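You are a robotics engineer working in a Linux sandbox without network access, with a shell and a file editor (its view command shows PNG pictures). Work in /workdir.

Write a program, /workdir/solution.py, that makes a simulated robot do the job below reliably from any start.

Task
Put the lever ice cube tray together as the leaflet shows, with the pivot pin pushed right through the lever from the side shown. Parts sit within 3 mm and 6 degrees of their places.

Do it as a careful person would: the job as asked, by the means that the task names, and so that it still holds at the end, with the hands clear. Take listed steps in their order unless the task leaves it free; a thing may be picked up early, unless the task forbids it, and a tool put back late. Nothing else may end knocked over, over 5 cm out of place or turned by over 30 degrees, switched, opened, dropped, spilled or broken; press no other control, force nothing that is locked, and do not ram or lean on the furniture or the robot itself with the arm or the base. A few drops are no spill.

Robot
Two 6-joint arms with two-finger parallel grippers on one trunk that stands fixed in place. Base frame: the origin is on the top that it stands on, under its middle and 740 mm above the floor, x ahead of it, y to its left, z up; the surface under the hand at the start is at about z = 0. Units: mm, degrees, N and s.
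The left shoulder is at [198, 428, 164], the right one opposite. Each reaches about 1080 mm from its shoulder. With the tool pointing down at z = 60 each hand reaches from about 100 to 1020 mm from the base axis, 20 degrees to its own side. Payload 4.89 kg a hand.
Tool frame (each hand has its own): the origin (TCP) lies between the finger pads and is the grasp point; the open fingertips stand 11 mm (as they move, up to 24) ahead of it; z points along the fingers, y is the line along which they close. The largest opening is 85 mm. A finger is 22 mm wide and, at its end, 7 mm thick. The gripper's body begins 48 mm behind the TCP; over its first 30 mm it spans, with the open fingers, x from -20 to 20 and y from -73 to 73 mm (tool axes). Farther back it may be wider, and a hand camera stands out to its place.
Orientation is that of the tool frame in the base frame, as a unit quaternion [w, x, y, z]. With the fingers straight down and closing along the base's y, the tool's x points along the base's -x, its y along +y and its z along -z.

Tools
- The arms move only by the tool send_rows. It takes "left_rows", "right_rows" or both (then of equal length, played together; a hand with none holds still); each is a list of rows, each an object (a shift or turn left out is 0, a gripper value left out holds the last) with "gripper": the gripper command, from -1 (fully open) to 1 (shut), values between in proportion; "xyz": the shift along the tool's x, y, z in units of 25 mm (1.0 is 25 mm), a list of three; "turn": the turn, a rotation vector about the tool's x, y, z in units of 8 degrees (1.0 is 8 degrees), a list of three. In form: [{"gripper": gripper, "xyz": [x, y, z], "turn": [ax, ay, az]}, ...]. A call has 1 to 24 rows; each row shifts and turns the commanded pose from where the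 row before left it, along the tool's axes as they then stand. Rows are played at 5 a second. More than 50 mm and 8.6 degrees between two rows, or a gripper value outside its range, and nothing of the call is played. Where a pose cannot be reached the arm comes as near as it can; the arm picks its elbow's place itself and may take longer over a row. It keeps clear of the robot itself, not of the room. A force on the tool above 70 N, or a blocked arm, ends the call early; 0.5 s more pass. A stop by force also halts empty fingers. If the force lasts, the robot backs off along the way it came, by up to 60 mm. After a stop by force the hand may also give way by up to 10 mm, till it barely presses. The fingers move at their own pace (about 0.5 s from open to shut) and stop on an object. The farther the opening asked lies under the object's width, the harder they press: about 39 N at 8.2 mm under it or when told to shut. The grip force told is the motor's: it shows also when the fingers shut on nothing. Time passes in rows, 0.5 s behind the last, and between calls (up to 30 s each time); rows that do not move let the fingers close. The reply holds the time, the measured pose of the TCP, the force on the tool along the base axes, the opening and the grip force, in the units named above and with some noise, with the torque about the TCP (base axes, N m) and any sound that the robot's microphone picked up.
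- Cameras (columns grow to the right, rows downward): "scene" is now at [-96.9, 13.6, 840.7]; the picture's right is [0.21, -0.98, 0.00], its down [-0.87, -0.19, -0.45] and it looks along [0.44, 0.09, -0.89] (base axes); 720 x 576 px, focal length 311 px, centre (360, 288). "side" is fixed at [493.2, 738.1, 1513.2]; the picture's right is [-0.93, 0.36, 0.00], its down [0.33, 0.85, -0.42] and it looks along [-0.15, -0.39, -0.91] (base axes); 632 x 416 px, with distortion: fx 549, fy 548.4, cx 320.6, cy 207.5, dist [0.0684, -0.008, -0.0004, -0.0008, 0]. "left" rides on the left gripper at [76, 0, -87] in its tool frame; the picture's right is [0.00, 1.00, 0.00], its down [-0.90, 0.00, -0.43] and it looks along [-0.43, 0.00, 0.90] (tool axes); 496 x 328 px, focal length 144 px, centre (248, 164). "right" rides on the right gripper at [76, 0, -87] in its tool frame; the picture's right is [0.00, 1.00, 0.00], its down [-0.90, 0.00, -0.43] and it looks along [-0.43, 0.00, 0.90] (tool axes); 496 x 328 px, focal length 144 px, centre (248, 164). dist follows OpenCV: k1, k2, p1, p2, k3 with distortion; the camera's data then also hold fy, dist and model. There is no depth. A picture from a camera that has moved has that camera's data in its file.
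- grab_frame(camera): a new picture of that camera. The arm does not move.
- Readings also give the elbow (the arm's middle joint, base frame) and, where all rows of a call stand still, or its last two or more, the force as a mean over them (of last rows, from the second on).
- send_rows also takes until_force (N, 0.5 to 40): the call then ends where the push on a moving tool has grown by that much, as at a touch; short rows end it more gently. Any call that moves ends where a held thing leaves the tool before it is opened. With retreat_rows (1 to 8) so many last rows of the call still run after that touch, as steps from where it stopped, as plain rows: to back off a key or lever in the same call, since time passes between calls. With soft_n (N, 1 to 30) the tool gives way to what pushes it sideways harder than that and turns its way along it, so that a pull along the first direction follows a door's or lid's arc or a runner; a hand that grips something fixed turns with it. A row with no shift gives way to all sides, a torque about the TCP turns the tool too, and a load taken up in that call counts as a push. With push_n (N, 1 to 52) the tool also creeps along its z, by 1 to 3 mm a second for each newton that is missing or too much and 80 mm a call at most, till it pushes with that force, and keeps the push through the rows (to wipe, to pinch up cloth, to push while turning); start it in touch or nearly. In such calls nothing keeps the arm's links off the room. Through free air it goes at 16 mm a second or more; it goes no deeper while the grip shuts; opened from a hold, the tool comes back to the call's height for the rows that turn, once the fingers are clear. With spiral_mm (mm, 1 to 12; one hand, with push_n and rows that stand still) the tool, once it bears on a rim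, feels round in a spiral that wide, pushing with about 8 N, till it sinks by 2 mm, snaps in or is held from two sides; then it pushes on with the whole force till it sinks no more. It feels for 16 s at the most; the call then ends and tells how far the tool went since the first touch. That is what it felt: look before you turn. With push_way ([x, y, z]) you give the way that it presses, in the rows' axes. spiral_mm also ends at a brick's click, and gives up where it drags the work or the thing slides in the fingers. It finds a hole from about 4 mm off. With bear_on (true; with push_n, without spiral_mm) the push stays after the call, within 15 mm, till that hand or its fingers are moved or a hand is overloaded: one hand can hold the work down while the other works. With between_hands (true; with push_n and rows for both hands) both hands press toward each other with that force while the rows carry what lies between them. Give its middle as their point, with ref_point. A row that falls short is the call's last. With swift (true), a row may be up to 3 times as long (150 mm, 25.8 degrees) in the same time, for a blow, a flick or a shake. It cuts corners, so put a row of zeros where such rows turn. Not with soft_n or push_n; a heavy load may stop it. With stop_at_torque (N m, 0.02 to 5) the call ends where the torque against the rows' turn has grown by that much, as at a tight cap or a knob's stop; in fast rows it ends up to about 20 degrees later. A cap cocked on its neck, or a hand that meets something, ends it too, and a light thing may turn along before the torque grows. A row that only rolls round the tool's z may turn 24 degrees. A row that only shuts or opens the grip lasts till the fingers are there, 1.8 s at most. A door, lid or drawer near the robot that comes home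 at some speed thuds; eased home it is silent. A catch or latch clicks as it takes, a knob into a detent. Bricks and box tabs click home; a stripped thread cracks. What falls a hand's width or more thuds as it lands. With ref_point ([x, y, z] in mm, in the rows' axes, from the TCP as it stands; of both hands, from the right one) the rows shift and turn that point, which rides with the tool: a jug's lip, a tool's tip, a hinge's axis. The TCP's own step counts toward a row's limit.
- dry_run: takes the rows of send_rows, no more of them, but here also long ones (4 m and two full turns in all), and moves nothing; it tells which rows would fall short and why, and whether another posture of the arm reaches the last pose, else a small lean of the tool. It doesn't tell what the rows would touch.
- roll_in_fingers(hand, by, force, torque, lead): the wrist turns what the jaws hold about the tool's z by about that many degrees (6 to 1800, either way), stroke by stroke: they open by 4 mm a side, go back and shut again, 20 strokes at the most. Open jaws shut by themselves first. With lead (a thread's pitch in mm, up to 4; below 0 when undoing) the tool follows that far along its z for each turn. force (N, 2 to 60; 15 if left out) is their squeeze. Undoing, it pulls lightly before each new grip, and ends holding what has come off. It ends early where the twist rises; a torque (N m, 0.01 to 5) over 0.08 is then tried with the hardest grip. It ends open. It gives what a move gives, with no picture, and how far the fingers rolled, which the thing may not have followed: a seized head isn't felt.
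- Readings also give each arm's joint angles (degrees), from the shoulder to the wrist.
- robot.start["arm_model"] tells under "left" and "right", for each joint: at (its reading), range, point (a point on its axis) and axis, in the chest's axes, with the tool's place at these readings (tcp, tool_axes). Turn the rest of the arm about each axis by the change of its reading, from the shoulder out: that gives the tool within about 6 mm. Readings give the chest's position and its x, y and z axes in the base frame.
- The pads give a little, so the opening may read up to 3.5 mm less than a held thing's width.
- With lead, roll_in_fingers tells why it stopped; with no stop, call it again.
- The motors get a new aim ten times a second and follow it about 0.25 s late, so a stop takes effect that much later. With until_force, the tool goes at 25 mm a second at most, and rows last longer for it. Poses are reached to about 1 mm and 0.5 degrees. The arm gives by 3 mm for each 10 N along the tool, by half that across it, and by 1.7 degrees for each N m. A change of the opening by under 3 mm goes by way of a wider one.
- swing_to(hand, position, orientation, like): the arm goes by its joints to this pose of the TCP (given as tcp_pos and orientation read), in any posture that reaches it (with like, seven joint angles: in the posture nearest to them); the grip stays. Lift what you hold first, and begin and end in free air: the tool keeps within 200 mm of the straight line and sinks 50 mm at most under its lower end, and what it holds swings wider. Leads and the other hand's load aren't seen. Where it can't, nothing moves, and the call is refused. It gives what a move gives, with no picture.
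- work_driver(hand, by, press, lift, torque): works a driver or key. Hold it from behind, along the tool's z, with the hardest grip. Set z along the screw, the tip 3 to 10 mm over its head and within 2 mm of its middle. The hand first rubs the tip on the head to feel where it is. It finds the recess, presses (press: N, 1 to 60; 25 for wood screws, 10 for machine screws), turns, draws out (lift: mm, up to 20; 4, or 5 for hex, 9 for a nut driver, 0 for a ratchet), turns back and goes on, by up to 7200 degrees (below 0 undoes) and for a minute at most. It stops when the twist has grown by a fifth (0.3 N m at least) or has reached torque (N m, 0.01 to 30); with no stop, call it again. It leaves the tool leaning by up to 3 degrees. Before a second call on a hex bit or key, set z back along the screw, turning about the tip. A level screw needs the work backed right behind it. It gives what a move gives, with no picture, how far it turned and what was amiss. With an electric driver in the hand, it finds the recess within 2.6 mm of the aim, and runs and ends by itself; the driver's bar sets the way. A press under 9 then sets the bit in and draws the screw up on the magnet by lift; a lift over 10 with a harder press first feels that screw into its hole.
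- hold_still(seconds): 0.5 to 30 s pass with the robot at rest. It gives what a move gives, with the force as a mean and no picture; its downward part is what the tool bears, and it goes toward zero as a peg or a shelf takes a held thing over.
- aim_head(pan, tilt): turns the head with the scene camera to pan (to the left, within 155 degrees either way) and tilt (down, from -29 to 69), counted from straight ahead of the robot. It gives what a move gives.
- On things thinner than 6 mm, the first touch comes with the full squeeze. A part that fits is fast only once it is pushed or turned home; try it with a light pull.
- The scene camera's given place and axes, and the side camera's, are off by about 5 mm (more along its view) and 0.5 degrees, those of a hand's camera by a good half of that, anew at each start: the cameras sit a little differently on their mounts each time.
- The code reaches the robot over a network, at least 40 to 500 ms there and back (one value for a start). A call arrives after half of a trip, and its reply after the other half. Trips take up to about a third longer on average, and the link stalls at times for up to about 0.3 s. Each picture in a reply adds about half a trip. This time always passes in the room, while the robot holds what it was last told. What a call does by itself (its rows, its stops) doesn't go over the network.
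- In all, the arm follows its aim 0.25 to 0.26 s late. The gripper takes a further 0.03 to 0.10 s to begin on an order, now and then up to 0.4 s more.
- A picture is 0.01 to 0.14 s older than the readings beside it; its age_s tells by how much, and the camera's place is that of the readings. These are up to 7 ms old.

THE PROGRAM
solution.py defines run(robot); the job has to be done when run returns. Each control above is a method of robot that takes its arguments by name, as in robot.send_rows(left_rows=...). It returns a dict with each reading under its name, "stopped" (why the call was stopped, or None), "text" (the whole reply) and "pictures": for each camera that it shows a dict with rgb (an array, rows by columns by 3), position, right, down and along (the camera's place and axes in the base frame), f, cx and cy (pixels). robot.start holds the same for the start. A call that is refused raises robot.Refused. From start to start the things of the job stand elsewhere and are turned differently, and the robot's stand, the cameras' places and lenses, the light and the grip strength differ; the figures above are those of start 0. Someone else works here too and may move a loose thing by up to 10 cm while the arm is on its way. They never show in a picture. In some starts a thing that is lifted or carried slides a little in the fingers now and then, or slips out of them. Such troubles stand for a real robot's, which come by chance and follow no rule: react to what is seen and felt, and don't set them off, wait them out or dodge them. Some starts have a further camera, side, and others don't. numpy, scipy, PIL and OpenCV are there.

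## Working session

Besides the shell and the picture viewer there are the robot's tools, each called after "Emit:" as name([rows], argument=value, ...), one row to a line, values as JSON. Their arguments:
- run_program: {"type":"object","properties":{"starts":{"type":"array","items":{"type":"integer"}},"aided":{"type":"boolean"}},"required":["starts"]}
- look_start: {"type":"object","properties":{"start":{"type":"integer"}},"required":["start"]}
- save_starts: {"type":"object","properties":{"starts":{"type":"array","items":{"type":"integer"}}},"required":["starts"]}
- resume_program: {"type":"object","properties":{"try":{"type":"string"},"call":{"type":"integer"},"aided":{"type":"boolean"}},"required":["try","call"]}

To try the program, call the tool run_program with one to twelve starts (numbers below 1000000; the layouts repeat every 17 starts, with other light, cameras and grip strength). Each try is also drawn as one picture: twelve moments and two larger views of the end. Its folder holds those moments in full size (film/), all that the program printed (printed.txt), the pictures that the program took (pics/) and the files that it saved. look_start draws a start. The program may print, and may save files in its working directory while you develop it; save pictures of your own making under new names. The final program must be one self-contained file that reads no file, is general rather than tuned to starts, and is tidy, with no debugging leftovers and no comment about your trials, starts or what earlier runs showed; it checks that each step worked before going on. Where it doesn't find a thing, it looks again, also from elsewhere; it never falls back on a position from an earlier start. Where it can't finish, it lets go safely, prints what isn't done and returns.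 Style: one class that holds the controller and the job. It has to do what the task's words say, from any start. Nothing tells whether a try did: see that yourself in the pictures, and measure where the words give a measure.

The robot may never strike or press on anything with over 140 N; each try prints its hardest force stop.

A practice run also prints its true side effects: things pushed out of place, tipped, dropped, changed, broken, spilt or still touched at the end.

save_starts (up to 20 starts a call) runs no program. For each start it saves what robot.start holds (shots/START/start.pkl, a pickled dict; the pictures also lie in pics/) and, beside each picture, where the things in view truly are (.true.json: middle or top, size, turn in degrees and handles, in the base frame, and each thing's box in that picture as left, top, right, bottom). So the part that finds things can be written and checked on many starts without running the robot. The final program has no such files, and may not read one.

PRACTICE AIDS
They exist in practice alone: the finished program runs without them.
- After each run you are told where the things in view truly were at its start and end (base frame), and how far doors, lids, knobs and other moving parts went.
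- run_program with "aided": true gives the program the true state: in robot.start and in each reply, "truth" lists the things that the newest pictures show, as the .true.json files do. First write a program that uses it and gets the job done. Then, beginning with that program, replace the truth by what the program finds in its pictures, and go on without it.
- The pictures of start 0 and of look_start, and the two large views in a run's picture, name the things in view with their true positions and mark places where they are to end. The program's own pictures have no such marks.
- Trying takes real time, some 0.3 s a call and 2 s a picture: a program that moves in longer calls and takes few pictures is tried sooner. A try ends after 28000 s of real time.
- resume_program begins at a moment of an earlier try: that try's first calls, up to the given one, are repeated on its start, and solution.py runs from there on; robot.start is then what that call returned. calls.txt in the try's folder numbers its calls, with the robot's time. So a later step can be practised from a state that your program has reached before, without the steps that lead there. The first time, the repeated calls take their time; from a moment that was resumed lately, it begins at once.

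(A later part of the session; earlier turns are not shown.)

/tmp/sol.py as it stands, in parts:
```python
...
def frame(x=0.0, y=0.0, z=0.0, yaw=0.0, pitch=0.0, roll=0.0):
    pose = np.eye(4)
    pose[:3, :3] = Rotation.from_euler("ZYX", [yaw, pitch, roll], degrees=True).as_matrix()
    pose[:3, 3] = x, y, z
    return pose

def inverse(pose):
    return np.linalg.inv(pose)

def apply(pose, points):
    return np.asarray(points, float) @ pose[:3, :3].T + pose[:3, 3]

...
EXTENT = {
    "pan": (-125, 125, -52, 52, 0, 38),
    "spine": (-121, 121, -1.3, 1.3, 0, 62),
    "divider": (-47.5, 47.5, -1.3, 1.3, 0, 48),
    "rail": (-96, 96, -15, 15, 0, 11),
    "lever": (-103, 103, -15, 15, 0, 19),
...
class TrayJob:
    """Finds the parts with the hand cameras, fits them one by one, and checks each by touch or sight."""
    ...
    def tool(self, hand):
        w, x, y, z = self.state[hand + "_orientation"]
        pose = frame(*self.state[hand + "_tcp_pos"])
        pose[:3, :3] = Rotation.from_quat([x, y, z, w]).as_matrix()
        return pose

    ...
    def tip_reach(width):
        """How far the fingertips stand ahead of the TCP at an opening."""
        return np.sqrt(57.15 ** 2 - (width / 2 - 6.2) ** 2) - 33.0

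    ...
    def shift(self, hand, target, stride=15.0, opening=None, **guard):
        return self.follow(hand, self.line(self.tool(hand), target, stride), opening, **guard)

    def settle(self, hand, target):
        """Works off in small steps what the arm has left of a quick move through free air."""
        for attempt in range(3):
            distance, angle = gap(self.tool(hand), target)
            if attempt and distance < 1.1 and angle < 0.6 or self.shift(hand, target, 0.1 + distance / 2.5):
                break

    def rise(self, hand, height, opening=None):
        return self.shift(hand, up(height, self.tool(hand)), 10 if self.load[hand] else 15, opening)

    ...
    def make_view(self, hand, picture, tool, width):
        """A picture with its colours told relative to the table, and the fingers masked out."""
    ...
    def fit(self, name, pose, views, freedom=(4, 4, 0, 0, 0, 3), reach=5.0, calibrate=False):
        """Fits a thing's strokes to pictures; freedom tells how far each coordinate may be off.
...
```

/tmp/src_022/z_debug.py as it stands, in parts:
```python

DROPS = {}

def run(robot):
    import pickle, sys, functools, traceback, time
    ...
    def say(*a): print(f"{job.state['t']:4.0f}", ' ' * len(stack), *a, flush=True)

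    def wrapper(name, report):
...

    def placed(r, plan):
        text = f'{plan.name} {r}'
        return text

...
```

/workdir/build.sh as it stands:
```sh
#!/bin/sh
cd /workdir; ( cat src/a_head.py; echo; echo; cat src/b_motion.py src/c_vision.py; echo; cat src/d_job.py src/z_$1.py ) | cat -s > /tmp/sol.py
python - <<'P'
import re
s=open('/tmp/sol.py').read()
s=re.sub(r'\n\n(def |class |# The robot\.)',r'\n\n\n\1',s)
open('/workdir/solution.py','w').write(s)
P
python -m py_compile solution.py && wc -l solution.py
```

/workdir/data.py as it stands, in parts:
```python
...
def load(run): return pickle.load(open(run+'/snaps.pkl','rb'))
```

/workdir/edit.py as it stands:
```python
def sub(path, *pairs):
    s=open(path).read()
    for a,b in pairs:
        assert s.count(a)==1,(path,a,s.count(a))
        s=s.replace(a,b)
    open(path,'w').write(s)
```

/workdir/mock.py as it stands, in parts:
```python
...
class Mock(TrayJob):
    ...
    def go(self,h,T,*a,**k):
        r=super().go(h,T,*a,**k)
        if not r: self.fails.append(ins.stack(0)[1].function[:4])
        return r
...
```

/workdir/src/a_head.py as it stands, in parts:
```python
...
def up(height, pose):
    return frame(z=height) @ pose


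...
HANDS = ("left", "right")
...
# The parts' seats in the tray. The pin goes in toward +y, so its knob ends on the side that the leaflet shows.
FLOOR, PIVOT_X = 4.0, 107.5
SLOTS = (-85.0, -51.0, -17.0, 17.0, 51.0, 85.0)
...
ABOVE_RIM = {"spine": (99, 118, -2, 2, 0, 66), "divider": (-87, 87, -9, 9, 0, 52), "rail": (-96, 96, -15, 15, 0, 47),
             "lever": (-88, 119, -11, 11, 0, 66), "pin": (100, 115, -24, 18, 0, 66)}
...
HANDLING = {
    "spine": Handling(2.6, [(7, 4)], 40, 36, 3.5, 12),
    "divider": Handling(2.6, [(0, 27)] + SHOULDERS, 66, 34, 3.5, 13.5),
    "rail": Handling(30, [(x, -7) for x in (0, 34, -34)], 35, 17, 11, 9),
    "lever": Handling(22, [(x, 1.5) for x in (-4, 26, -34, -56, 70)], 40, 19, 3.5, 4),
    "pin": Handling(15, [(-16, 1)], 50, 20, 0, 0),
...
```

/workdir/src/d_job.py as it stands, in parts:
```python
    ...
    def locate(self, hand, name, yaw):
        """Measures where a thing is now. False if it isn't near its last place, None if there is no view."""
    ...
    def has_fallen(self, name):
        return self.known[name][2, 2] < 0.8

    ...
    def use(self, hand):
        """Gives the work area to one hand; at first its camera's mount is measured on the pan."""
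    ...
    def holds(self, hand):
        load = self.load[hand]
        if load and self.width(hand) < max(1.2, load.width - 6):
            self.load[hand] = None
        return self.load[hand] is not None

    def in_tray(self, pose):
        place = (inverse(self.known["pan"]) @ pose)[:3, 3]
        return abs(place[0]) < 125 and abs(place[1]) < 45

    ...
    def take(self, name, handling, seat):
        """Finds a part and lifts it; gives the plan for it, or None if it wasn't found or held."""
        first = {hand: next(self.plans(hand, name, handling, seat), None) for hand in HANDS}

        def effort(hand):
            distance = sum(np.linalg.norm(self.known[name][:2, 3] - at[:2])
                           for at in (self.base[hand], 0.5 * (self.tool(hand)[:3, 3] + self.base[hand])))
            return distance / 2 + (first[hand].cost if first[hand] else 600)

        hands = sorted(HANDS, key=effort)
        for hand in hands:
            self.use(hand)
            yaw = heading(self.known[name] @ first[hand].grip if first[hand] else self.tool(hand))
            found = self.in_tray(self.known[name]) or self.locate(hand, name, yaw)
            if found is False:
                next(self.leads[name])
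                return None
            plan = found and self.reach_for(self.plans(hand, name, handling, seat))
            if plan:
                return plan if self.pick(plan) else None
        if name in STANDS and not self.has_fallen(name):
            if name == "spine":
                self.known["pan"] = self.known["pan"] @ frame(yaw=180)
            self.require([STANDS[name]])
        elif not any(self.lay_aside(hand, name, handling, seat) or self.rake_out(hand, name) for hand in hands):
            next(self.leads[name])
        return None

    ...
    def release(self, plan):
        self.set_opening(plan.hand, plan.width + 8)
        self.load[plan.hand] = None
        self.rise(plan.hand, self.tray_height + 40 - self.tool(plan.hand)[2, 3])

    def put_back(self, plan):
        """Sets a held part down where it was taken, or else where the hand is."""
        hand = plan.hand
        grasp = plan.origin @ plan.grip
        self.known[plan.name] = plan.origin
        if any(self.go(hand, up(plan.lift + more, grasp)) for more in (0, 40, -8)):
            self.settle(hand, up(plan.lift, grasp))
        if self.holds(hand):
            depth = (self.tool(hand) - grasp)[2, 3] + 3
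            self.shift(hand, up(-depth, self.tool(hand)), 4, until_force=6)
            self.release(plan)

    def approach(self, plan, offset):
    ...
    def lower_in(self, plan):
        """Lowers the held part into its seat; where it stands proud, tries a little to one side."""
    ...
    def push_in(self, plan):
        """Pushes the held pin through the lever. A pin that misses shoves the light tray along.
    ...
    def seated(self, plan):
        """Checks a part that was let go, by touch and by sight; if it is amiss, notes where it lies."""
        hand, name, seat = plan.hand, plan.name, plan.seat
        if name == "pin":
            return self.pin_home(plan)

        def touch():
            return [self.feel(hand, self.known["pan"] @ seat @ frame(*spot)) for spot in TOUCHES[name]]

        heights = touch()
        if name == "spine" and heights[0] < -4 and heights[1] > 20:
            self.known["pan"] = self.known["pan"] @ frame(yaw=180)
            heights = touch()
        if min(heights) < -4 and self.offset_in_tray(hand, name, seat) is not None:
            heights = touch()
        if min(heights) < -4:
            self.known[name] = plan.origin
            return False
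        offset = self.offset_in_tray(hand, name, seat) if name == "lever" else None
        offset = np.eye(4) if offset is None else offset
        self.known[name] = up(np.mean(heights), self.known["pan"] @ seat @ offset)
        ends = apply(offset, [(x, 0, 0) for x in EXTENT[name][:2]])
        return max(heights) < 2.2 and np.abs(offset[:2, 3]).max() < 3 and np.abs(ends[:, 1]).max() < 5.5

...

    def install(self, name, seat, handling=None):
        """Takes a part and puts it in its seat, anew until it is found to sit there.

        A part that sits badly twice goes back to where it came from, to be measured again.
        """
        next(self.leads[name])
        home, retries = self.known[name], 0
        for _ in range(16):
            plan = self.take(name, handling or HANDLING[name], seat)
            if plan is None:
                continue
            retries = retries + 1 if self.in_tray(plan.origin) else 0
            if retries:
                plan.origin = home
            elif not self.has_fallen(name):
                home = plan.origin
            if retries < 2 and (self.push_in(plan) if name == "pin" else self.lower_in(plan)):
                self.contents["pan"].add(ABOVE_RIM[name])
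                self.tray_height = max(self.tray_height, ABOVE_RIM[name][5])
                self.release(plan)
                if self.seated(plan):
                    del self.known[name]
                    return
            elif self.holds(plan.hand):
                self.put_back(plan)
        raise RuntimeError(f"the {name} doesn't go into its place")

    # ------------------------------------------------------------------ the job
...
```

```bash
cd /workdir; python3 - <<'E'
L=[l.split() for l in open('runs/027_start109/calls.txt')]
out=[];prev=0
for n,t,_,c in L:
    t=float(t); d=t-prev; prev=t
    if t>300 and (t<485 or t>790):
        out.append({'send_rows':f'{d:.1f}','dry_run':f'|','grab_frame':f'G{n}'}[c])
import textwrap; print(textwrap.fill(' '.join(out),220))
E
python3 - <<'E'
import cv2,glob,numpy as np
fs=sorted(glob.glob('/workdir/runs/027_start109/film/*'))
print(fs)
E
```

```text
| 2.9 G207 | 1.1 1.4 1.4 1.3 2.2 1.0 2.1 | 2.3 1.2 | 1.6 G221 | 1.2 G224 | 1.2 1.3 1.4 1.4 2.2 1.1 2.2 | 5.4 G235 | 1.5 1.6 1.4 1.3 1.4 3.6 1.0 1.5 | 1.2 1.2 1.4 2.5 1.1 | 2.5 G253 | 2.2 G256 | 1.2 G259 | 5.4 1.5 1.4 1.4
2.0 1.2 2.2 0.9 1.0 | 2.6 G272 | 1.0 G275 | 1.2 G278 | 1.5 G281 | 1.2 G284 | 2.4 1.4 1.9 1.2 2.2 | 3.7 G293 | 1.6 1.6 1.3 3.8 1.0 1.6 | 3.3 1.2 2.4 1.2 | 5.3 1.4 | 4.9 G311 | 1.2 1.1 2.0 1.0 1.6 | 3.6 G320 | 1.2 1.4 1.1
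2.8 1.1 1.6 | 1.2 1.3 1.4 1.4 2.8 1.4 | | 5.5 0.8 G557 | 5.4 0.8 | 2.4 G563 | 1.1 G566 | 1.0 G569 | 3.8 G572 | 2.2 G575 | 5.4 1.9 | 5.3 G581 | 2.1 G584 | 5.4 2.0 | 2.6 G590 | 0.9 G593 | 0.9 G596 | 3.8 G599 | 2.2 G602 |
5.4 1.9 | 5.3 G608 | 2.1 G611 | 5.4 2.0 | 4.5 G617 | 5.4 3.4 G621 | 6.1 1.4 | 4.6 G627 | 5.3 3.4 G631 | 5.3 1.2 | 5.4 0.7 G638 | 5.4 0.8 | 5.6 0.8 G645 | 4.6 G648 | 1.2 G651 | 1.0 G654 | 2.6 | 5.4 G659 | 2.2 G662 | 5.5
2.0 | 5.4 G668 | 2.2 G671 | 5.4 1.9 | 3.3 G677 | 3.8 G680 | 2.2 G683 | 5.4 1.9 | 5.3 G689 | 2.1 G692 | 5.4 2.0 | 2.6 G698 | 1.0 G701 | 0.9 G704 | 3.8 G707 | 2.2 G710 | 5.4 2.0 | 5.5 G716 | 2.1 G719 | 5.3 2.0 | 4.5 G725 |
5.5 3.4 G729 | 5.4 1.1 | 4.6 G735 | 5.4 3.4 G739 | 5.4 1.2 | 5.4 0.8 G746 | 6.1 1.5 | 5.5 0.8 G753 | 6.1 1.6 | 2.4 G759 | 1.2 G762 | 0.9 G765 | 3.8 G768 | 2.2 G771 | 5.5 2.0 | 5.4 G777 | 2.2 G780 | 5.4 2.0 | 4.5 G786 |
5.3 3.6 G790 | 5.5 1.2 | 4.6 G796 | 5.4 3.2 G800 | 5.7 1.1 | 5.5 0.8 G807 | 5.6 0.7 | 5.5 0.8 G814 | 5.5 0.8 | 2.4 G820 | 1.2 G823 | 1.0 G826 | 3.8 G829 | 2.2 G832 | 5.5 1.9 | 5.3 G838 | 2.1 G841 | 5.4 1.9 | 4.6 G847 |
5.4 3.4 G851 | 5.4 1.1 | 4.6 G857 | 5.4 3.4 G861 | 5.5 1.2 | 5.3 0.8 G868 | 6.2 1.5 | 5.5 0.8 G875 | 6.2 1.5 | 2.4 G881 | 1.2 G884 | 1.2 G887 | 3.8 G890 | 2.1 G893 | 5.4 2.1 | 5.3 G899 | 2.1 G902 | 5.4 2.0 | 4.6 G908 |
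5.3 3.2 G912 | 6.2 1.1 | 4.6 G918 | 5.4 3.2 G922 | 5.6 1.2 | 5.3 0.8 G929 | 5.5 | 5.5 0.8 G935 | 6.2 1.5
['/workdir/runs/027_start109/film/00_0s.png', '/workdir/runs/027_start109/film/01_56s.png', '/workdir/runs/027_start109/film/02_92s.png', '/workdir/runs/027_start109/film/03_150s.png', '/workdir/runs/027_start109/film/04_231s.png', '/workdir/runs/027_start109/film/05_360s.png', '/workdir/runs/027_start109/film/06_497s.png', '/workdir/runs/027_start109/film/07_680s.png', '/workdir/runs/027_start109/film/08_843s.png', '/workdir/runs/027_start109/film/09_1046s.png', '/workdir/runs/027_start109/film/10_1232s.png', '/workdir/runs/027_start109/film/11_1471s.png']
```

```bash
cd /workdir; cat > solution.py <<'E'
def run(robot):
    s = robot.start
    print(s.get("stopped"), s.get("text", "")[:300])
E
```

```text
(no output)
```

Emit:
resume_program(try="027_start109", call=334)

```text
start 109: the program ran to its end; ended at 484 s after 0 calls; force stops 0; side effects: none; picture: runs/029_start109/film.png
truly, at the start (base frame, mm): ice cube pan middle [336.0, 40.0, 19.0], turned -13.0 degrees; slotted spine middle [366.0, -237.0, 36.0], turned -119.0 degrees; divider middle [288.0, 421.0, 29.0], turned -118.0 degrees; divider middle [269.0, 383.0, 29.0], turned -118.0 degrees; divider middle [249.0, 346.0, 29.0], turned -118.0 degrees; divider middle [230.0, 309.0, 29.0], turned -118.0 degrees; divider middle [210.0, 272.0, 29.0], turned -118.0 degrees; divider middle [191.0, 235.0, 29.0], turned -118.0 degrees; link rail middle [259.0, -309.0, 18.0], turned -88.0 degrees; lever middle [112.0, -233.0, 10.0], turned 40.0 degrees; pivot pin middle [338.0, -87.0, 7.0], turned -97.0 degrees; leaflet middle [645.0, 59.0, 133.0], turned -76.0 degrees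; spine stand middle [366.0, -237.0, 8.0], turned -119.0 degrees; divider stand middle [240.0, 328.0, 9.0], turned -118.0 degrees
truly, at the end (base frame, mm): ice cube pan middle [337.0, 41.0, 19.0], turned -13.0 degrees; slotted spine middle [338.0, 41.0, 35.0], turned -13.0 degrees; divider middle [388.0, 29.0, 28.0], turned 167.0 degrees; divider middle [421.0, 22.0, 28.0], turned 167.0 degrees; divider middle [355.0, 37.0, 28.0], turned 167.0 degrees; divider middle [322.0, 45.0, 28.0], turned 167.0 degrees; divider middle [288.0, 53.0, 28.0], turned 167.0 degrees; divider middle [255.0, 61.0, 28.0], turned 167.0 degrees; link rail middle [339.0, 42.0, 42.0], turned -13.0 degrees; lever middle [112.0, -233.0, 10.0], turned 40.0 degrees; pivot pin middle [338.0, -87.0, 7.0], turned -97.0 degrees; spine stand middle [366.0, -237.0, 8.0], turned -119.0 degrees; leaflet middle [645.0, 59.0, 133.0], turned -76.0 degrees; divider stand middle [240.0, 329.0, 9.0], turned -117.0 degrees; rail rest middle [259.0, -309.0, 6.0], turned -87.0 degrees
None t: 483.6
left_tcp_pos: [260.9, 791.8, 318.7]
left_orientation: [0.0, -0.497, 0.868, 0.001]
left_ft_force: [0.2, 0.2, 0.7]
left_torque: [0.0, -0.01, 0.0]
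left_width: 0.0
left_grasp_force: 23.9
left_joint angles: [-80.1, -12.3, 0.0, 105.0, 92.7, 90.1, -20.4]
left_elbow: [52.0, 330.8, 578.9]
right_tcp_
```

```bash
cd /workdir; cat edit.py; grep -n "put_back\|RAIL_SEAT\|LEVER_SEAT\|PIN_SEAT" src/*.py
```

```text
def sub(path, *pairs):
    s=open(path).read()
    for a,b in pairs:
        assert s.count(a)==1,(path,a,s.count(a))
        s=s.replace(a,b)
    open(path,'w').write(s)
src/a_head.py:107:RAIL_SEAT = frame(z=36)
src/a_head.py:108:LEVER_SEAT = frame(15.5, 0, 47)
src/a_head.py:109:PIN_SEAT = frame(PIVOT_X + 0.5, -7, 50.5, 90)
src/d_job.py:343:                        self.put_back(plan)
src/d_job.py:409:    def put_back(self, plan):
src/d_job.py:581:                self.put_back(plan)
src/d_job.py:610:        self.install("rail", RAIL_SEAT)
src/d_job.py:613:        self.install("lever", LEVER_SEAT)
src/d_job.py:616:        self.install("pin", PIN_SEAT)
src/d_job.py:622:                    self.put_back(self.load[hand])
src/z_debug.py:104:    wrapper('seated', placed); wrapper('put_back', placed)
```

```bash
cd /workdir; cat > t_inhand.py <<'E'
import pickle,glob,sys,time,numpy as np
from types import SimpleNamespace
exec(''.join(open(f'src/{n}.py').read() for n in('a_head','b_motion','c_vision')))
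np.set_printoptions(precision=1,suppress=True,linewidth=200)
st=pickle.load(open('shots/0/start.pkl','rb'))
job=TrayJob(SimpleNamespace(start=st))
name=sys.argv[1]
TN={'lever':'lever','rail':'link rail','spine':'slotted spine','divider':'divider'}[name]
for run in sorted(glob.glob('runs/02[238]_*')+glob.glob('runs/019_*')):
    S=pickle.load(open(run+'/snaps.pkl','rb'))
    for i,x in enumerate(S):
        if not(x['load'] and x['load'][0]==name and 'approach' in x['tag']): continue
        job.mount[x['hand']]=x['mount']; t0=time.time()
        v=job.make_view(x['hand'],x['pic'],x['tool'],x['width'])
        grip=x['load'][1]; E=x['tool']@inverse(grip)
        pinch=frame(*apply(grip,[0,0,job.tip_reach(22)-8]))
        starts=[E@pinch@frame(dx,0,dz,0,p)@inverse(pinch) for dx,dz,p in product((-7,0,7),(0,-6),(0,-12,12,-26,26))]
        fits=[job.fit(name,s,[v],(5,1.5,4,1,7,1),6.0) for s in starts]
        pose,share=max(fits,key=lambda f:f[1])
        pose,share=job.fit(name,pose,[v],(5,1.5,4,1,7,1),3.0)
        ex=EXTENT[name]; c=apply(pose,[0,0,ex[5]/2])
        t=min([t for t in x['truth'] if t['name']==TN],key=lambda t:np.linalg.norm(t['centre']-c))
        slide=(inverse(pinch)@inverse(E)@pose@pinch)
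        print(run[5:],i,f'{share:.2f}','grip',grip[:3,3],'flip',int(grip[0,0]>0),'err',(c-t['centre'])@E[:3,:3],'tilt',round(np.degrees(np.arcsin(pose[2,0]))),t['tilt'],'slide',slide[:3,3],f'{time.time()-t0:.1f}s',flush=True)
E
python3 t_inhand.py lever
```

```text
Traceback (most recent call last):
  File "/workdir/t_inhand.py", line 6, in <module>
    job=TrayJob(SimpleNamespace(start=st))
  File "<string>", line 229, in __init__
AttributeError: 'TrayJob' object has no attribute 'places'
```

```bash
cd /workdir; sed -i "s/('a_head','b_motion','c_vision')/('a_head','b_motion','c_vision','d_job')/" t_inhand.py; python3 t_inhand.py lever
```

```text
019_start34 35 0.75 grip [30.7 -0.  27.4] flip 1 err [ 2.2 -0.2 -1.9] tilt 9 10 slide [ 2.6 -0.2 -2.1] 0.3s
019_start34 36 0.69 grip [30.7 -0.  27.4] flip 1 err [-1.4 -1.1 -1. ] tilt 12 14 slide [-1.6 -0.5 -0.7] 0.3s
019_start34 37 0.77 grip [30.7 -0.  27.4] flip 1 err [-2.6 -0.6 16.9] tilt 3 15 slide [-2.3 -0.6 11.7] 0.3s
019_start35 32 0.78 grip [ 0.9  0.  26.9] flip 0 err [ 1.4  0.5 -3.1] tilt 6 10 slide [ 0.9 -0.  -2.6] 0.3s
019_start36 35 0.66 grip [-7.7 -0.  26.7] flip 1 err [ 0.9  0.6 -3.5] tilt -9 10 slide [ 0.6  0.7 -3.7] 0.3s
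019_start36 36 0.69 grip [-7.7 -0.  26.7] flip 1 err [ 2.7  0.5 -4.6] tilt -6 5 slide [ 2.3  0.4 -5.1] 0.3s
019_start37 53 0.73 grip [81.9  0.  28.3] flip 0 err [4.5 0.3 3. ] tilt 22 30 slide [ 4.4 -0.4 -7.6] 0.3s
019_start38 33 0.82 grip [-33.9   0.   25.1] flip 0 err [ 1.8 -0.8 -2.6] tilt 6 0 slide [ 1.3 -0.7 -5.9] 0.3s
019_start38 34 0.85 grip [-33.9   0.   25.1] flip 0 err [ 1.4 -0.4 -3.8] tilt 11 5 slide [ 1.2 -0.5 -6.5] 0.3s
019_start39 45 0.81 grip [73.6  0.  27.5] flip 0 err [  8.9   0.9 -11.3] tilt 11 10 slide [  8.5   0.3 -10.7] 0.3s
019_start40 34 0.76 grip [-64.3  -0.   28.4] flip 1 err [-3.7 -0.3  0.1] tilt -18 21 slide [-4.  0. -3.] 0.3s
019_start40 35 0.62 grip [-3.7 -0.  24.6] flip 1 err [ 0.1 -0.8 -2.7] tilt 6 6 slide [ 3.3 -0.3 -2.2] 0.3s
019_start40 36 0.65 grip [-3.7 -0.  24.6] flip 1 err [-0.5  0.5  0.2] tilt 4 5 slide [2.7 0.2 0.9] 0.3s
019_start41 36 0.84 grip [30.4  0.  26.9] flip 0 err [-8.   0.9 -3.5] tilt 21 14 slide [-9.9  0.8 -1. ] 0.3s
019_start42 33 0.84 grip [-0.5  0.  27.1] flip 0 err [-2.  -0.6 -6.5] tilt 10 10 slide [-2.  -0.6 -6.2] 0.3s
019_start43 40 0.75 grip [-12.5   0.   27.3] flip 0 err [-2.  -0.4 -0.1] tilt -39 40 slide [-0.7 -0.1  1.4] 0.3s
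019_start44 35 0.77 grip [-2.8 -0.  25.2] flip 1 err [ 1.1 -0.5  3.9] tilt -4 0 slide [1.2 0.  4. ] 0.3s
019_start45 34 0.78 grip [38.3  0.  28.1] flip 0 err [ 4.2  0.  -1.8] tilt 27 30 slide [ 3.4 -0.3 -3.1] 0.3s
019_start45 35 0.81 grip [38.3  0.  28.1] flip 0 err [3.4 0.  1.3] tilt 34 35 slide [2.5 0.  0.8] 0.3s
022_start37 40 0.72 grip [82.   0.  28.3] flip 0 err [ 3.4 -0.1 -3.8] tilt 27 30 slide [ 3.5 -0.3 -7.3] 0.3s
022_start37 41 0.73 grip [82.   0.  28.3] flip 0 err [ 1.2 -0.4 -1.4] tilt 33 34 slide [ 0.7 -0.2 -3. ] 0.3s
022_start43 54 0.72 grip [-34.3   0.   26.2] flip 0 err [ 1.   0.  -2.2] tilt 6 0 slide [ 0.6  0.1 -6.5] 0.3s
022_start46 42 0.82 grip [ 3.8  0.  28.1] flip 0 err [ -3.4  -0.6 -10. ] tilt 18 20 slide [-3.4 -0.9 -9.4] 0.3s
022_start47 35 0.74 grip [78.7  0.  28.5] flip 0 err [-0.6 -0.3 -4.3] tilt 24 20 slide [-1.  -0.1  1.3] 0.3s
022_start48 34 0.77 grip [30.1  0.  27. ] flip 0 err [-0.4 -1.1 -5.8] tilt 11 10 slide [-0.3 -0.8 -6. ] 0.3s
022_start50 33 0.79 grip [83.  -0.  27.2] flip 1 err [ 4.3 -0.6  1.4] tilt 30 30 slide [ 2.9 -0.2  1.3] 0.3s
022_start50 34 0.79 grip [83.  -0.  27.2] flip 1 err [ 1.7 -0.6  0.9] tilt 33 33 slide [ 1.  -0.2  2.3] 0.3s
022_start50 35 0.86 grip [83.  -0.  27.2] flip 1 err [ 1.2 -0.6  0.4] tilt 36 36 slide [ 0.2 -0.   1.1] 0.3s
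022_start51 60 0.73 grip [30.6 -0.  27.2] flip 1 err [-1.7  0.4 -0.6] tilt 14 15 slide [-1.2 -0.1 -3.3] 0.3s
022_start52 33 0.82 grip [ 0.   0.  27.2] flip 0 err [ 0.5  0.5 -1.4] tilt 7 10 slide [ 1.   0.6 -1.6] 0.3s
022_start52 34 0.79 grip [ 0.   0.  27.2] flip 0 err [ 1.8  0.3 -1.3] tilt 13 15 slide [ 1.   0.  -0.9] 0.3s
022_start53 34 0.73 grip [-8.4  0.  27.7] flip 1 err [-1.2 -0.1  2.6] tilt -10 10 slide [-0.4  0.2  2.2] 0.3s
022_start53 35 0.76 grip [-8.4  0.  27.7] flip 1 err [-0.4  0.1  0.9] tilt -7 5 slide [-0.   0.3  1.6] 0.3s
022_start55 33 0.78 grip [-33.8   0.   26.3] flip 0 err [ 0.4 -0.2 -1.5] tilt 7 0 slide [ 1.6 -0.  -4.7] 0.3s
022_start56 34 0.84 grip [73.6  0.  27.3] flip 0 err [  6.4   0.7 -11.3] tilt 12 10 slide [ 6.8  0.3 -8.8] 0.3s
022_start56 35 0.81 grip [73.6  0.  27.3] flip 0 err [  3.9   0.6 -10.9] tilt 13 10 slide [ 4.   0.2 -6.3] 0.3s
022_start56 36 0.83 grip [73.6  0.  27.3] flip 0 err [  6.6   0.  -10.2] tilt 12 11 slide [ 6.9  0.3 -8.2] 0.3s
022_start56 37 0.85 grip [73.6  0.  27.3] flip 0 err [ 4.  -0.6 -3.8] tilt 10 10 slide [ 4.4 -0.1 -4.2] 0.3s
022_start56 38 0.83 grip [73.6  0.  27.3] flip 0 err [  7.3   0.8 -10.9] tilt 13 12 slide [ 7.2  0.3 -8.5] 0.3s
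023_start49 33 0.72 grip [-4.  -0.  25.3] flip 1 err [-1.1 -0.3  3.1] tilt -2 1 slide [-1.2 -0.  -1.7] 0.3s
023_start49 34 0.74 grip [-4.  -0.  25.3] flip 1 err [-0.2 -0.1  2.4] tilt -3 0 slide [-0.9  0.  -1.3] 0.3s
023_start49 35 0.70 grip [-4.  -0.  25.3] flip 1 err [-1.   0.4  2.5] tilt -2 0 slide [-0.9 -0.  -1.5] 0.3s
023_start51 33 0.81 grip [30.4 -0.  27.4] flip 1 err [ 0.4 -0.  -0.3] tilt 12 10 slide [1.3 0.  0.5] 0.3s
023_start57 35 0.81 grip [-64.   -0.   27.3] flip 1 err [-2.9 -0.1  0.2] tilt -18 20 slide [-3.3  0.2 -1.8] 0.3s
023_start57 37 0.65 grip [-6.1  0.  25.2] flip 1 err [ 0.5 -0.5 -2.7] tilt 5 5 slide [-0.7 -0.3 -3.1] 0.3s
023_start58 33 0.80 grip [30.   0.  27.3] flip 0 err [-7.8  0.2  2.1] tilt 9 9 slide [-8.3  0.3  1.7] 0.3s
023_start59 34 0.84 grip [ 0.8  0.  27.9] flip 0 err [-1.7 -1.3 -4.5] tilt 11 10 slide [-3.1 -1.  -5. ] 0.3s
023_start60 33 0.81 grip [-9.2  0.  26.8] flip 0 err [ 0.3 -0.1  0.1] tilt -11 10 slide [ 0.7  0.3 -0.4] 0.3s
023_start61 34 0.80 grip [-4.5  0.  26.2] flip 1 err [-0.7 -0.1  3. ] tilt -2 0 slide [-0.1 -0.5  3.4] 0.3s
023_start61 35 0.80 grip [-4.5  0.  26.2] flip 1 err [  2.6   0.  -10.8] tilt 6 4 slide [  2.6  -0.4 -10.2] 0.3s
023_start61 36 0.74 grip [-4.5  0.  26.2] flip 1 err [ 2.7 -0.5 -9.7] tilt 6 4 slide [ 2.7 -0.5 -9.2] 0.3s
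023_start64 34 0.71 grip [34.3 -0.  27.1] flip 1 err [-1.  -1.  -1.6] tilt 19 20 slide [-1.4 -0.4 -1.2] 0.3s
023_start64 35 0.72 grip [34.3 -0.  27.1] flip 1 err [-1.3 -0.6 -1.8] tilt 24 24 slide [-1.7 -0.4 -1.2] 0.3s
023_start64 36 0.72 grip [34.3 -0.  27.1] flip 1 err [-2.5 -0.2 -1.8] tilt 25 25 slide [-2.9 -0.5 -1.3] 0.3s
023_start66 33 0.64 grip [-4.8  0.  25.8] flip 1 err [ 0.2 -0.9 -3.4] tilt 1 1 slide [ 0.6 -0.7 -4.5] 0.3s
023_start69 38 0.70 grip [ 1.5  0.  27.3] flip 0 err [1.1 0.1 0.8] tilt 11 10 slide [-0.6 -0.2  1. ] 0.3s
023_start69 39 0.66 grip [ 1.5  0.  27.3] flip 0 err [ 2.1  0.1 -5.4] tilt 11 15 slide [ 0.3 -0.  -3.6] 0.3s
023_start69 40 0.67 grip [ 1.5  0.  27.3] flip 0 err [ 2.2 -0.  -5.1] tilt 10 15 slide [ 0.4 -0.1 -4.7] 0.3s
023_start70 33 0.72 grip [-7.8 -0.  26.8] flip 1 err [  3.9  -0.1 -10.3] tilt -8 10 slide [  4.3  -0.  -10.4] 0.3s
028_start109 35 0.88 grip [30.5  0.  26.4] flip 0 err [ 0.4  0.5 -4.3] tilt 8 10 slide [-0.9  0.9 -5.1] 0.3s
028_start109 36 0.88 grip [30.5  0.  26.4] flip 0 err [ 0.2  0.5 -3. ] tilt 15 15 slide [-1.3  0.7 -2.4] 0.3s
```

```bash
cd /workdir; cp -r src src_v2; python3 - <<'E'
from edit import sub
sub('src/d_job.py',
('''            found = self.in_tray(self.known[name]) or self.locate(hand, name, yaw)
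            if found is False:
''','''            found = felt or self.locate(hand, name, yaw)
            if self.in_tray(self.known[name]) and not felt:
                return None
            if found is False:
'''),
('''        hands = sorted(HANDS, key=effort)
''','''        hands, felt = sorted(HANDS, key=effort), self.in_tray(self.known[name])
'''),
('''        self.rise(plan.hand, self.tray_height + 40 - self.tool(plan.hand)[2, 3])

    def put_back(self, plan):
        """Sets a held part down where it was taken, or else where the hand is."""
        hand = plan.hand
        grasp = plan.origin @ plan.grip
        self.known[plan.name] = plan.origin
        if any(self.go(hand, up(plan.lift + more, grasp)) for more in (0, 40, -8)):
            self.settle(hand, up(plan.lift, grasp))
        if self.holds(hand):
            depth = (self.tool(hand) - grasp)[2, 3] + 3
            self.shift(hand, up(-depth, self.tool(hand)), 4, until_force=6)
            self.release(plan)
''','''        self.rise(plan.hand, max(15, POST_TOP + 40 - self.tool(plan.hand)[2, 3]))

    def carry_back(self, plan):
        """Brings a held part over the place that it came from; False if there is no way there."""
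        grasp = plan.origin @ plan.grip
        return any(self.go(plan.hand, up(plan.lift + more, grasp)) for more in (0, 40, -8))

    def put_back(self, plan):
        """Sets a held part down where it came from, or else where the hand is."""
        hand, grasp, back = plan.hand, plan.origin @ plan.grip, self.carry_back(plan)
        self.known[plan.name] = plan.origin
        if back:
            self.settle(hand, up(plan.lift, grasp))
        if self.holds(hand):
            depth = (self.tool(hand) - grasp)[2, 3] + 3
            self.shift(hand, up(-depth, self.tool(hand)), 4, until_force=6)
            if not back:
                self.known[plan.name] = self.tool(hand) @ inverse(plan.grip)
            self.release(plan)
'''),
('''        hand, name, seat = plan.hand, plan.name, plan.seat
        if name == "pin":
''','''        hand, name, seat = plan.hand, plan.name, plan.seat
        self.use(hand)
        if name == "pin":
'''),
('''    def install(self, name, seat, handling=None):
        """Takes a part and puts it in its seat, anew until it is found to sit there.

        A part that sits badly twice goes back to where it came from, to be measured again.
        """
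        next(self.leads[name])
        home, retries = self.known[name], 0
        for _ in range(16):
            plan = self.take(name, handling or HANDLING[name], seat)
            if plan is None:
                continue
            retries = retries + 1 if self.in_tray(plan.origin) else 0
            if retries:
                plan.origin = home
            elif not self.has_fallen(name):
                home = plan.origin
            if retries < 2 and (self.push_in(plan) if name == "pin" else self.lower_in(plan)):
                self.contents["pan"].add(ABOVE_RIM[name])
                self.tray_height = max(self.tray_height, ABOVE_RIM[name][5])
                self.release(plan)
                if self.seated(plan):
                    del self.known[name]
                    return
            elif self.holds(plan.hand):
                self.put_back(plan)
        raise RuntimeError(f"the {name} doesn't go into its place")
''','''    def deliver(self, plan):
        """Brings a held part into its seat and lets go; puts it back if it doesn't go in."""
        if self.push_in(plan) if plan.name == "pin" else self.lower_in(plan):
            self.release(plan)
            self.known[plan.name] = self.known["pan"] @ plan.seat
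        elif self.holds(plan.hand):
            self.put_back(plan)

    def install(self, name, seat, handling=None):
        """Takes a part and puts it in its seat, anew until it is found to sit there.

        A part that sits badly twice goes back to where it came from, to be measured again.
        """
        next(self.leads[name])
        home, retries, plan = self.known[name], 0, None
        for _ in range(16):
            taken = self.take(name, handling or HANDLING[name], seat)
            if taken:
                plan = taken
                retries = retries + 1 if self.in_tray(plan.origin) else 0
                if retries:
                    plan.origin = home
                elif not self.has_fallen(name):
                    home = plan.origin
                if retries >= 2 and self.carry_back(plan):
                    self.put_back(plan)
                else:
                    self.deliver(plan)
            if plan and self.in_tray(self.known[name]):
                self.contents["pan"].add(ABOVE_RIM[name])
                self.tray_height = POST_TOP
                if self.seated(plan):
                    del self.known[name]
                    return
        raise RuntimeError(f"the {name} doesn't go into its place")
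'''))
sub('src/a_head.py',('FLOOR, PIVOT_X = 4.0, 107.5','FLOOR, POST_TOP, PIVOT_X = 4.0, 66.0, 107.5'))
E
grep -n "tray_height" src/*.py; awk 'length>120' src/[a-d]*.py; ./build.sh final; python3 -c "import solution"; cat mock.py | head -40
```

```text
src/b_motion.py:16:        self.tray_height = EXTENT["pan"][5]
src/d_job.py:276:        return up(self.tray_height + 20 - plan.seat[2, 3], self.known["pan"] @ plan.seat @ offset @ plan.grip)
src/d_job.py:313:                      self.tray_height * self.in_tray(plan.origin))
src/d_job.py:491:            hover = up(self.tray_height + 36 - target[2, 3], target)
src/d_job.py:596:                self.tray_height = POST_TOP
src/proto.py:143:        self.tray_height=66
        self.saved.append(dict(tag=tag, hand=hand, pic=r['pictures'][hand], tool=self.tool(hand), width=self.width(hand), truth=r.get('truth')))
            for n,z in ((('spine',100),('rail',95),('lever',85),('pin',75)) if h=='right' else (('divider stand',115),)):
                    T=self.known[n]@frame(x,0,0,flip+(90 if h=='left' else 0))@frame(0,0,z-24-self.known[n][2,3],0,lean)@DOWN@frame(0,0,-24)
1404 solution.py
import sys,pickle,time,glob,json,traceback,inspect as ins
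from data import *
exec(''.join(open(f'src/{n}.py').read() for n in('a_head','b_motion','c_vision','d_job')))
np.set_printoptions(precision=1,suppress=True,linewidth=190)
class Robot:
    class Refused(Exception): pass
    def dry_run(self,**k): return {'text':''}
class Mock(TrayJob):
    def call(self,control,**k):
        if control!='send_rows': return {}
        fn=[f.function for f in ins.stack(0)]
        for h in HANDS:
            rows=k.get(h+'_rows')
            if not rows: continue
            T=self.tool(h)
            for r in rows:
                step=np.array(list(np.array(r.get('xyz',[0,0,0]))*25)+list(np.array(r.get('turn',[0,0,0]))*8))
                assert np.linalg.norm(step[:3])<=50 and np.linalg.norm(step[3:])<=8.6,(fn[:5],step)
                T=T@nudge(step); self.state['t']+=.2
                if 'gripper' in r:
                    w=42.5*(1-r['gripper'])
                    if 'pick' in fn and w==0: w=self.cur.width
                    self.state[h+'_width']=w
            self.state['t']+=.8
            if 'until_force' in k and 'touch_down' in fn: T=up(7,T)
            if 'until_force' in k and 'lower_in' in fn and 'slide' not in fn: T=up(3,T)
            x,y,z,w=Rotation.from_matrix(T[:3,:3]).as_quat()
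            self.state[h+'_tcp_pos']=T[:3,3]; self.state[h+'_orientation']=[w,x,y,z]
        return {'stopped':None}
    def pick(self,p):
        self.cur=p; self.notes.append(f"{p.hand[0]}{p.name[:3]}{'' if abs(p.grip[2,0])<.01 else round(np.degrees(np.arcsin(p.grip[2,0])))}@{apply(p.grip,[0,0,self.tip_reach(p.width)])[0]:.0f}"); r=super().pick(p); self.W[p.name]=None; return r
    def look(self,h): return SimpleNamespace(hand=h)
    def search(self,n,v,near=None): return (self.W[n] if self.W.get(n) is not None else self.known[n]),.9
    def align(self,n,g,v,*a,**k): return (self.W[n] if self.W.get(n) is not None and n!='divider' and n!='pan' else g[0]),.9
    def fit(self,n,p,*a,**k): return p,.9
    def go(self,h,T,*a,**k):
        r=super().go(h,T,*a,**k)
        if not r: self.fails.append(ins.stack(0)[1].function[:4])
        return r
def world(run):
```

```bash
cd /workdir; python3 - <<'E'
from edit import sub
sub('src/z_debug.py',
('DROPS = {}\n','DROPS = {}\nDOUBTS = True\n'),
('''    def placed(r, plan):
''','''    doubts = {}
    if DOUBTS:
        doubts = {'spine': [[], [], ['off', 'off']][rng.integers(3)],
                  'divider': [[], ['ok'] * int(rng.integers(6)) + ['off', 'off']][rng.integers(2)],
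                  'rail': [[], ['off', 'off'], ['lost']][rng.integers(3)],
                  'lever': [['off', 'off', 'off'], ['off', 'off', 'off'], ['lost']][rng.integers(3)]}
        say('DOUBTS', doubts)
    real_seated = job.seated

    def seated(plan):
        ok = real_seated(plan)
        d = doubts.get(plan.name)
        if ok and d:
            kind = d.pop(0)
            say('TESTDOUBT', plan.name, kind)
            if kind == 'lost': job.known[plan.name] = plan.origin
            return kind == 'ok'
        return ok
    job.seated = seated
    wrapper('carry_back', lambda r, p: f'{p.name} {r}')

    def placed(r, plan):
'''))
E
./build.sh debug; timeout 550 python3 mock.py 7 2>&1 | tail -5
```

```text
1544 solution.py
The tray is assembled.
7 sim 452 cpu 21 rspi@7 ldiv10@0 ldiv10@0 ldiv10@0 ldiv10@0 ldiv10@0 ldiv@21 rrai10@-34 rlev10@26 rpin@-16 {}
```

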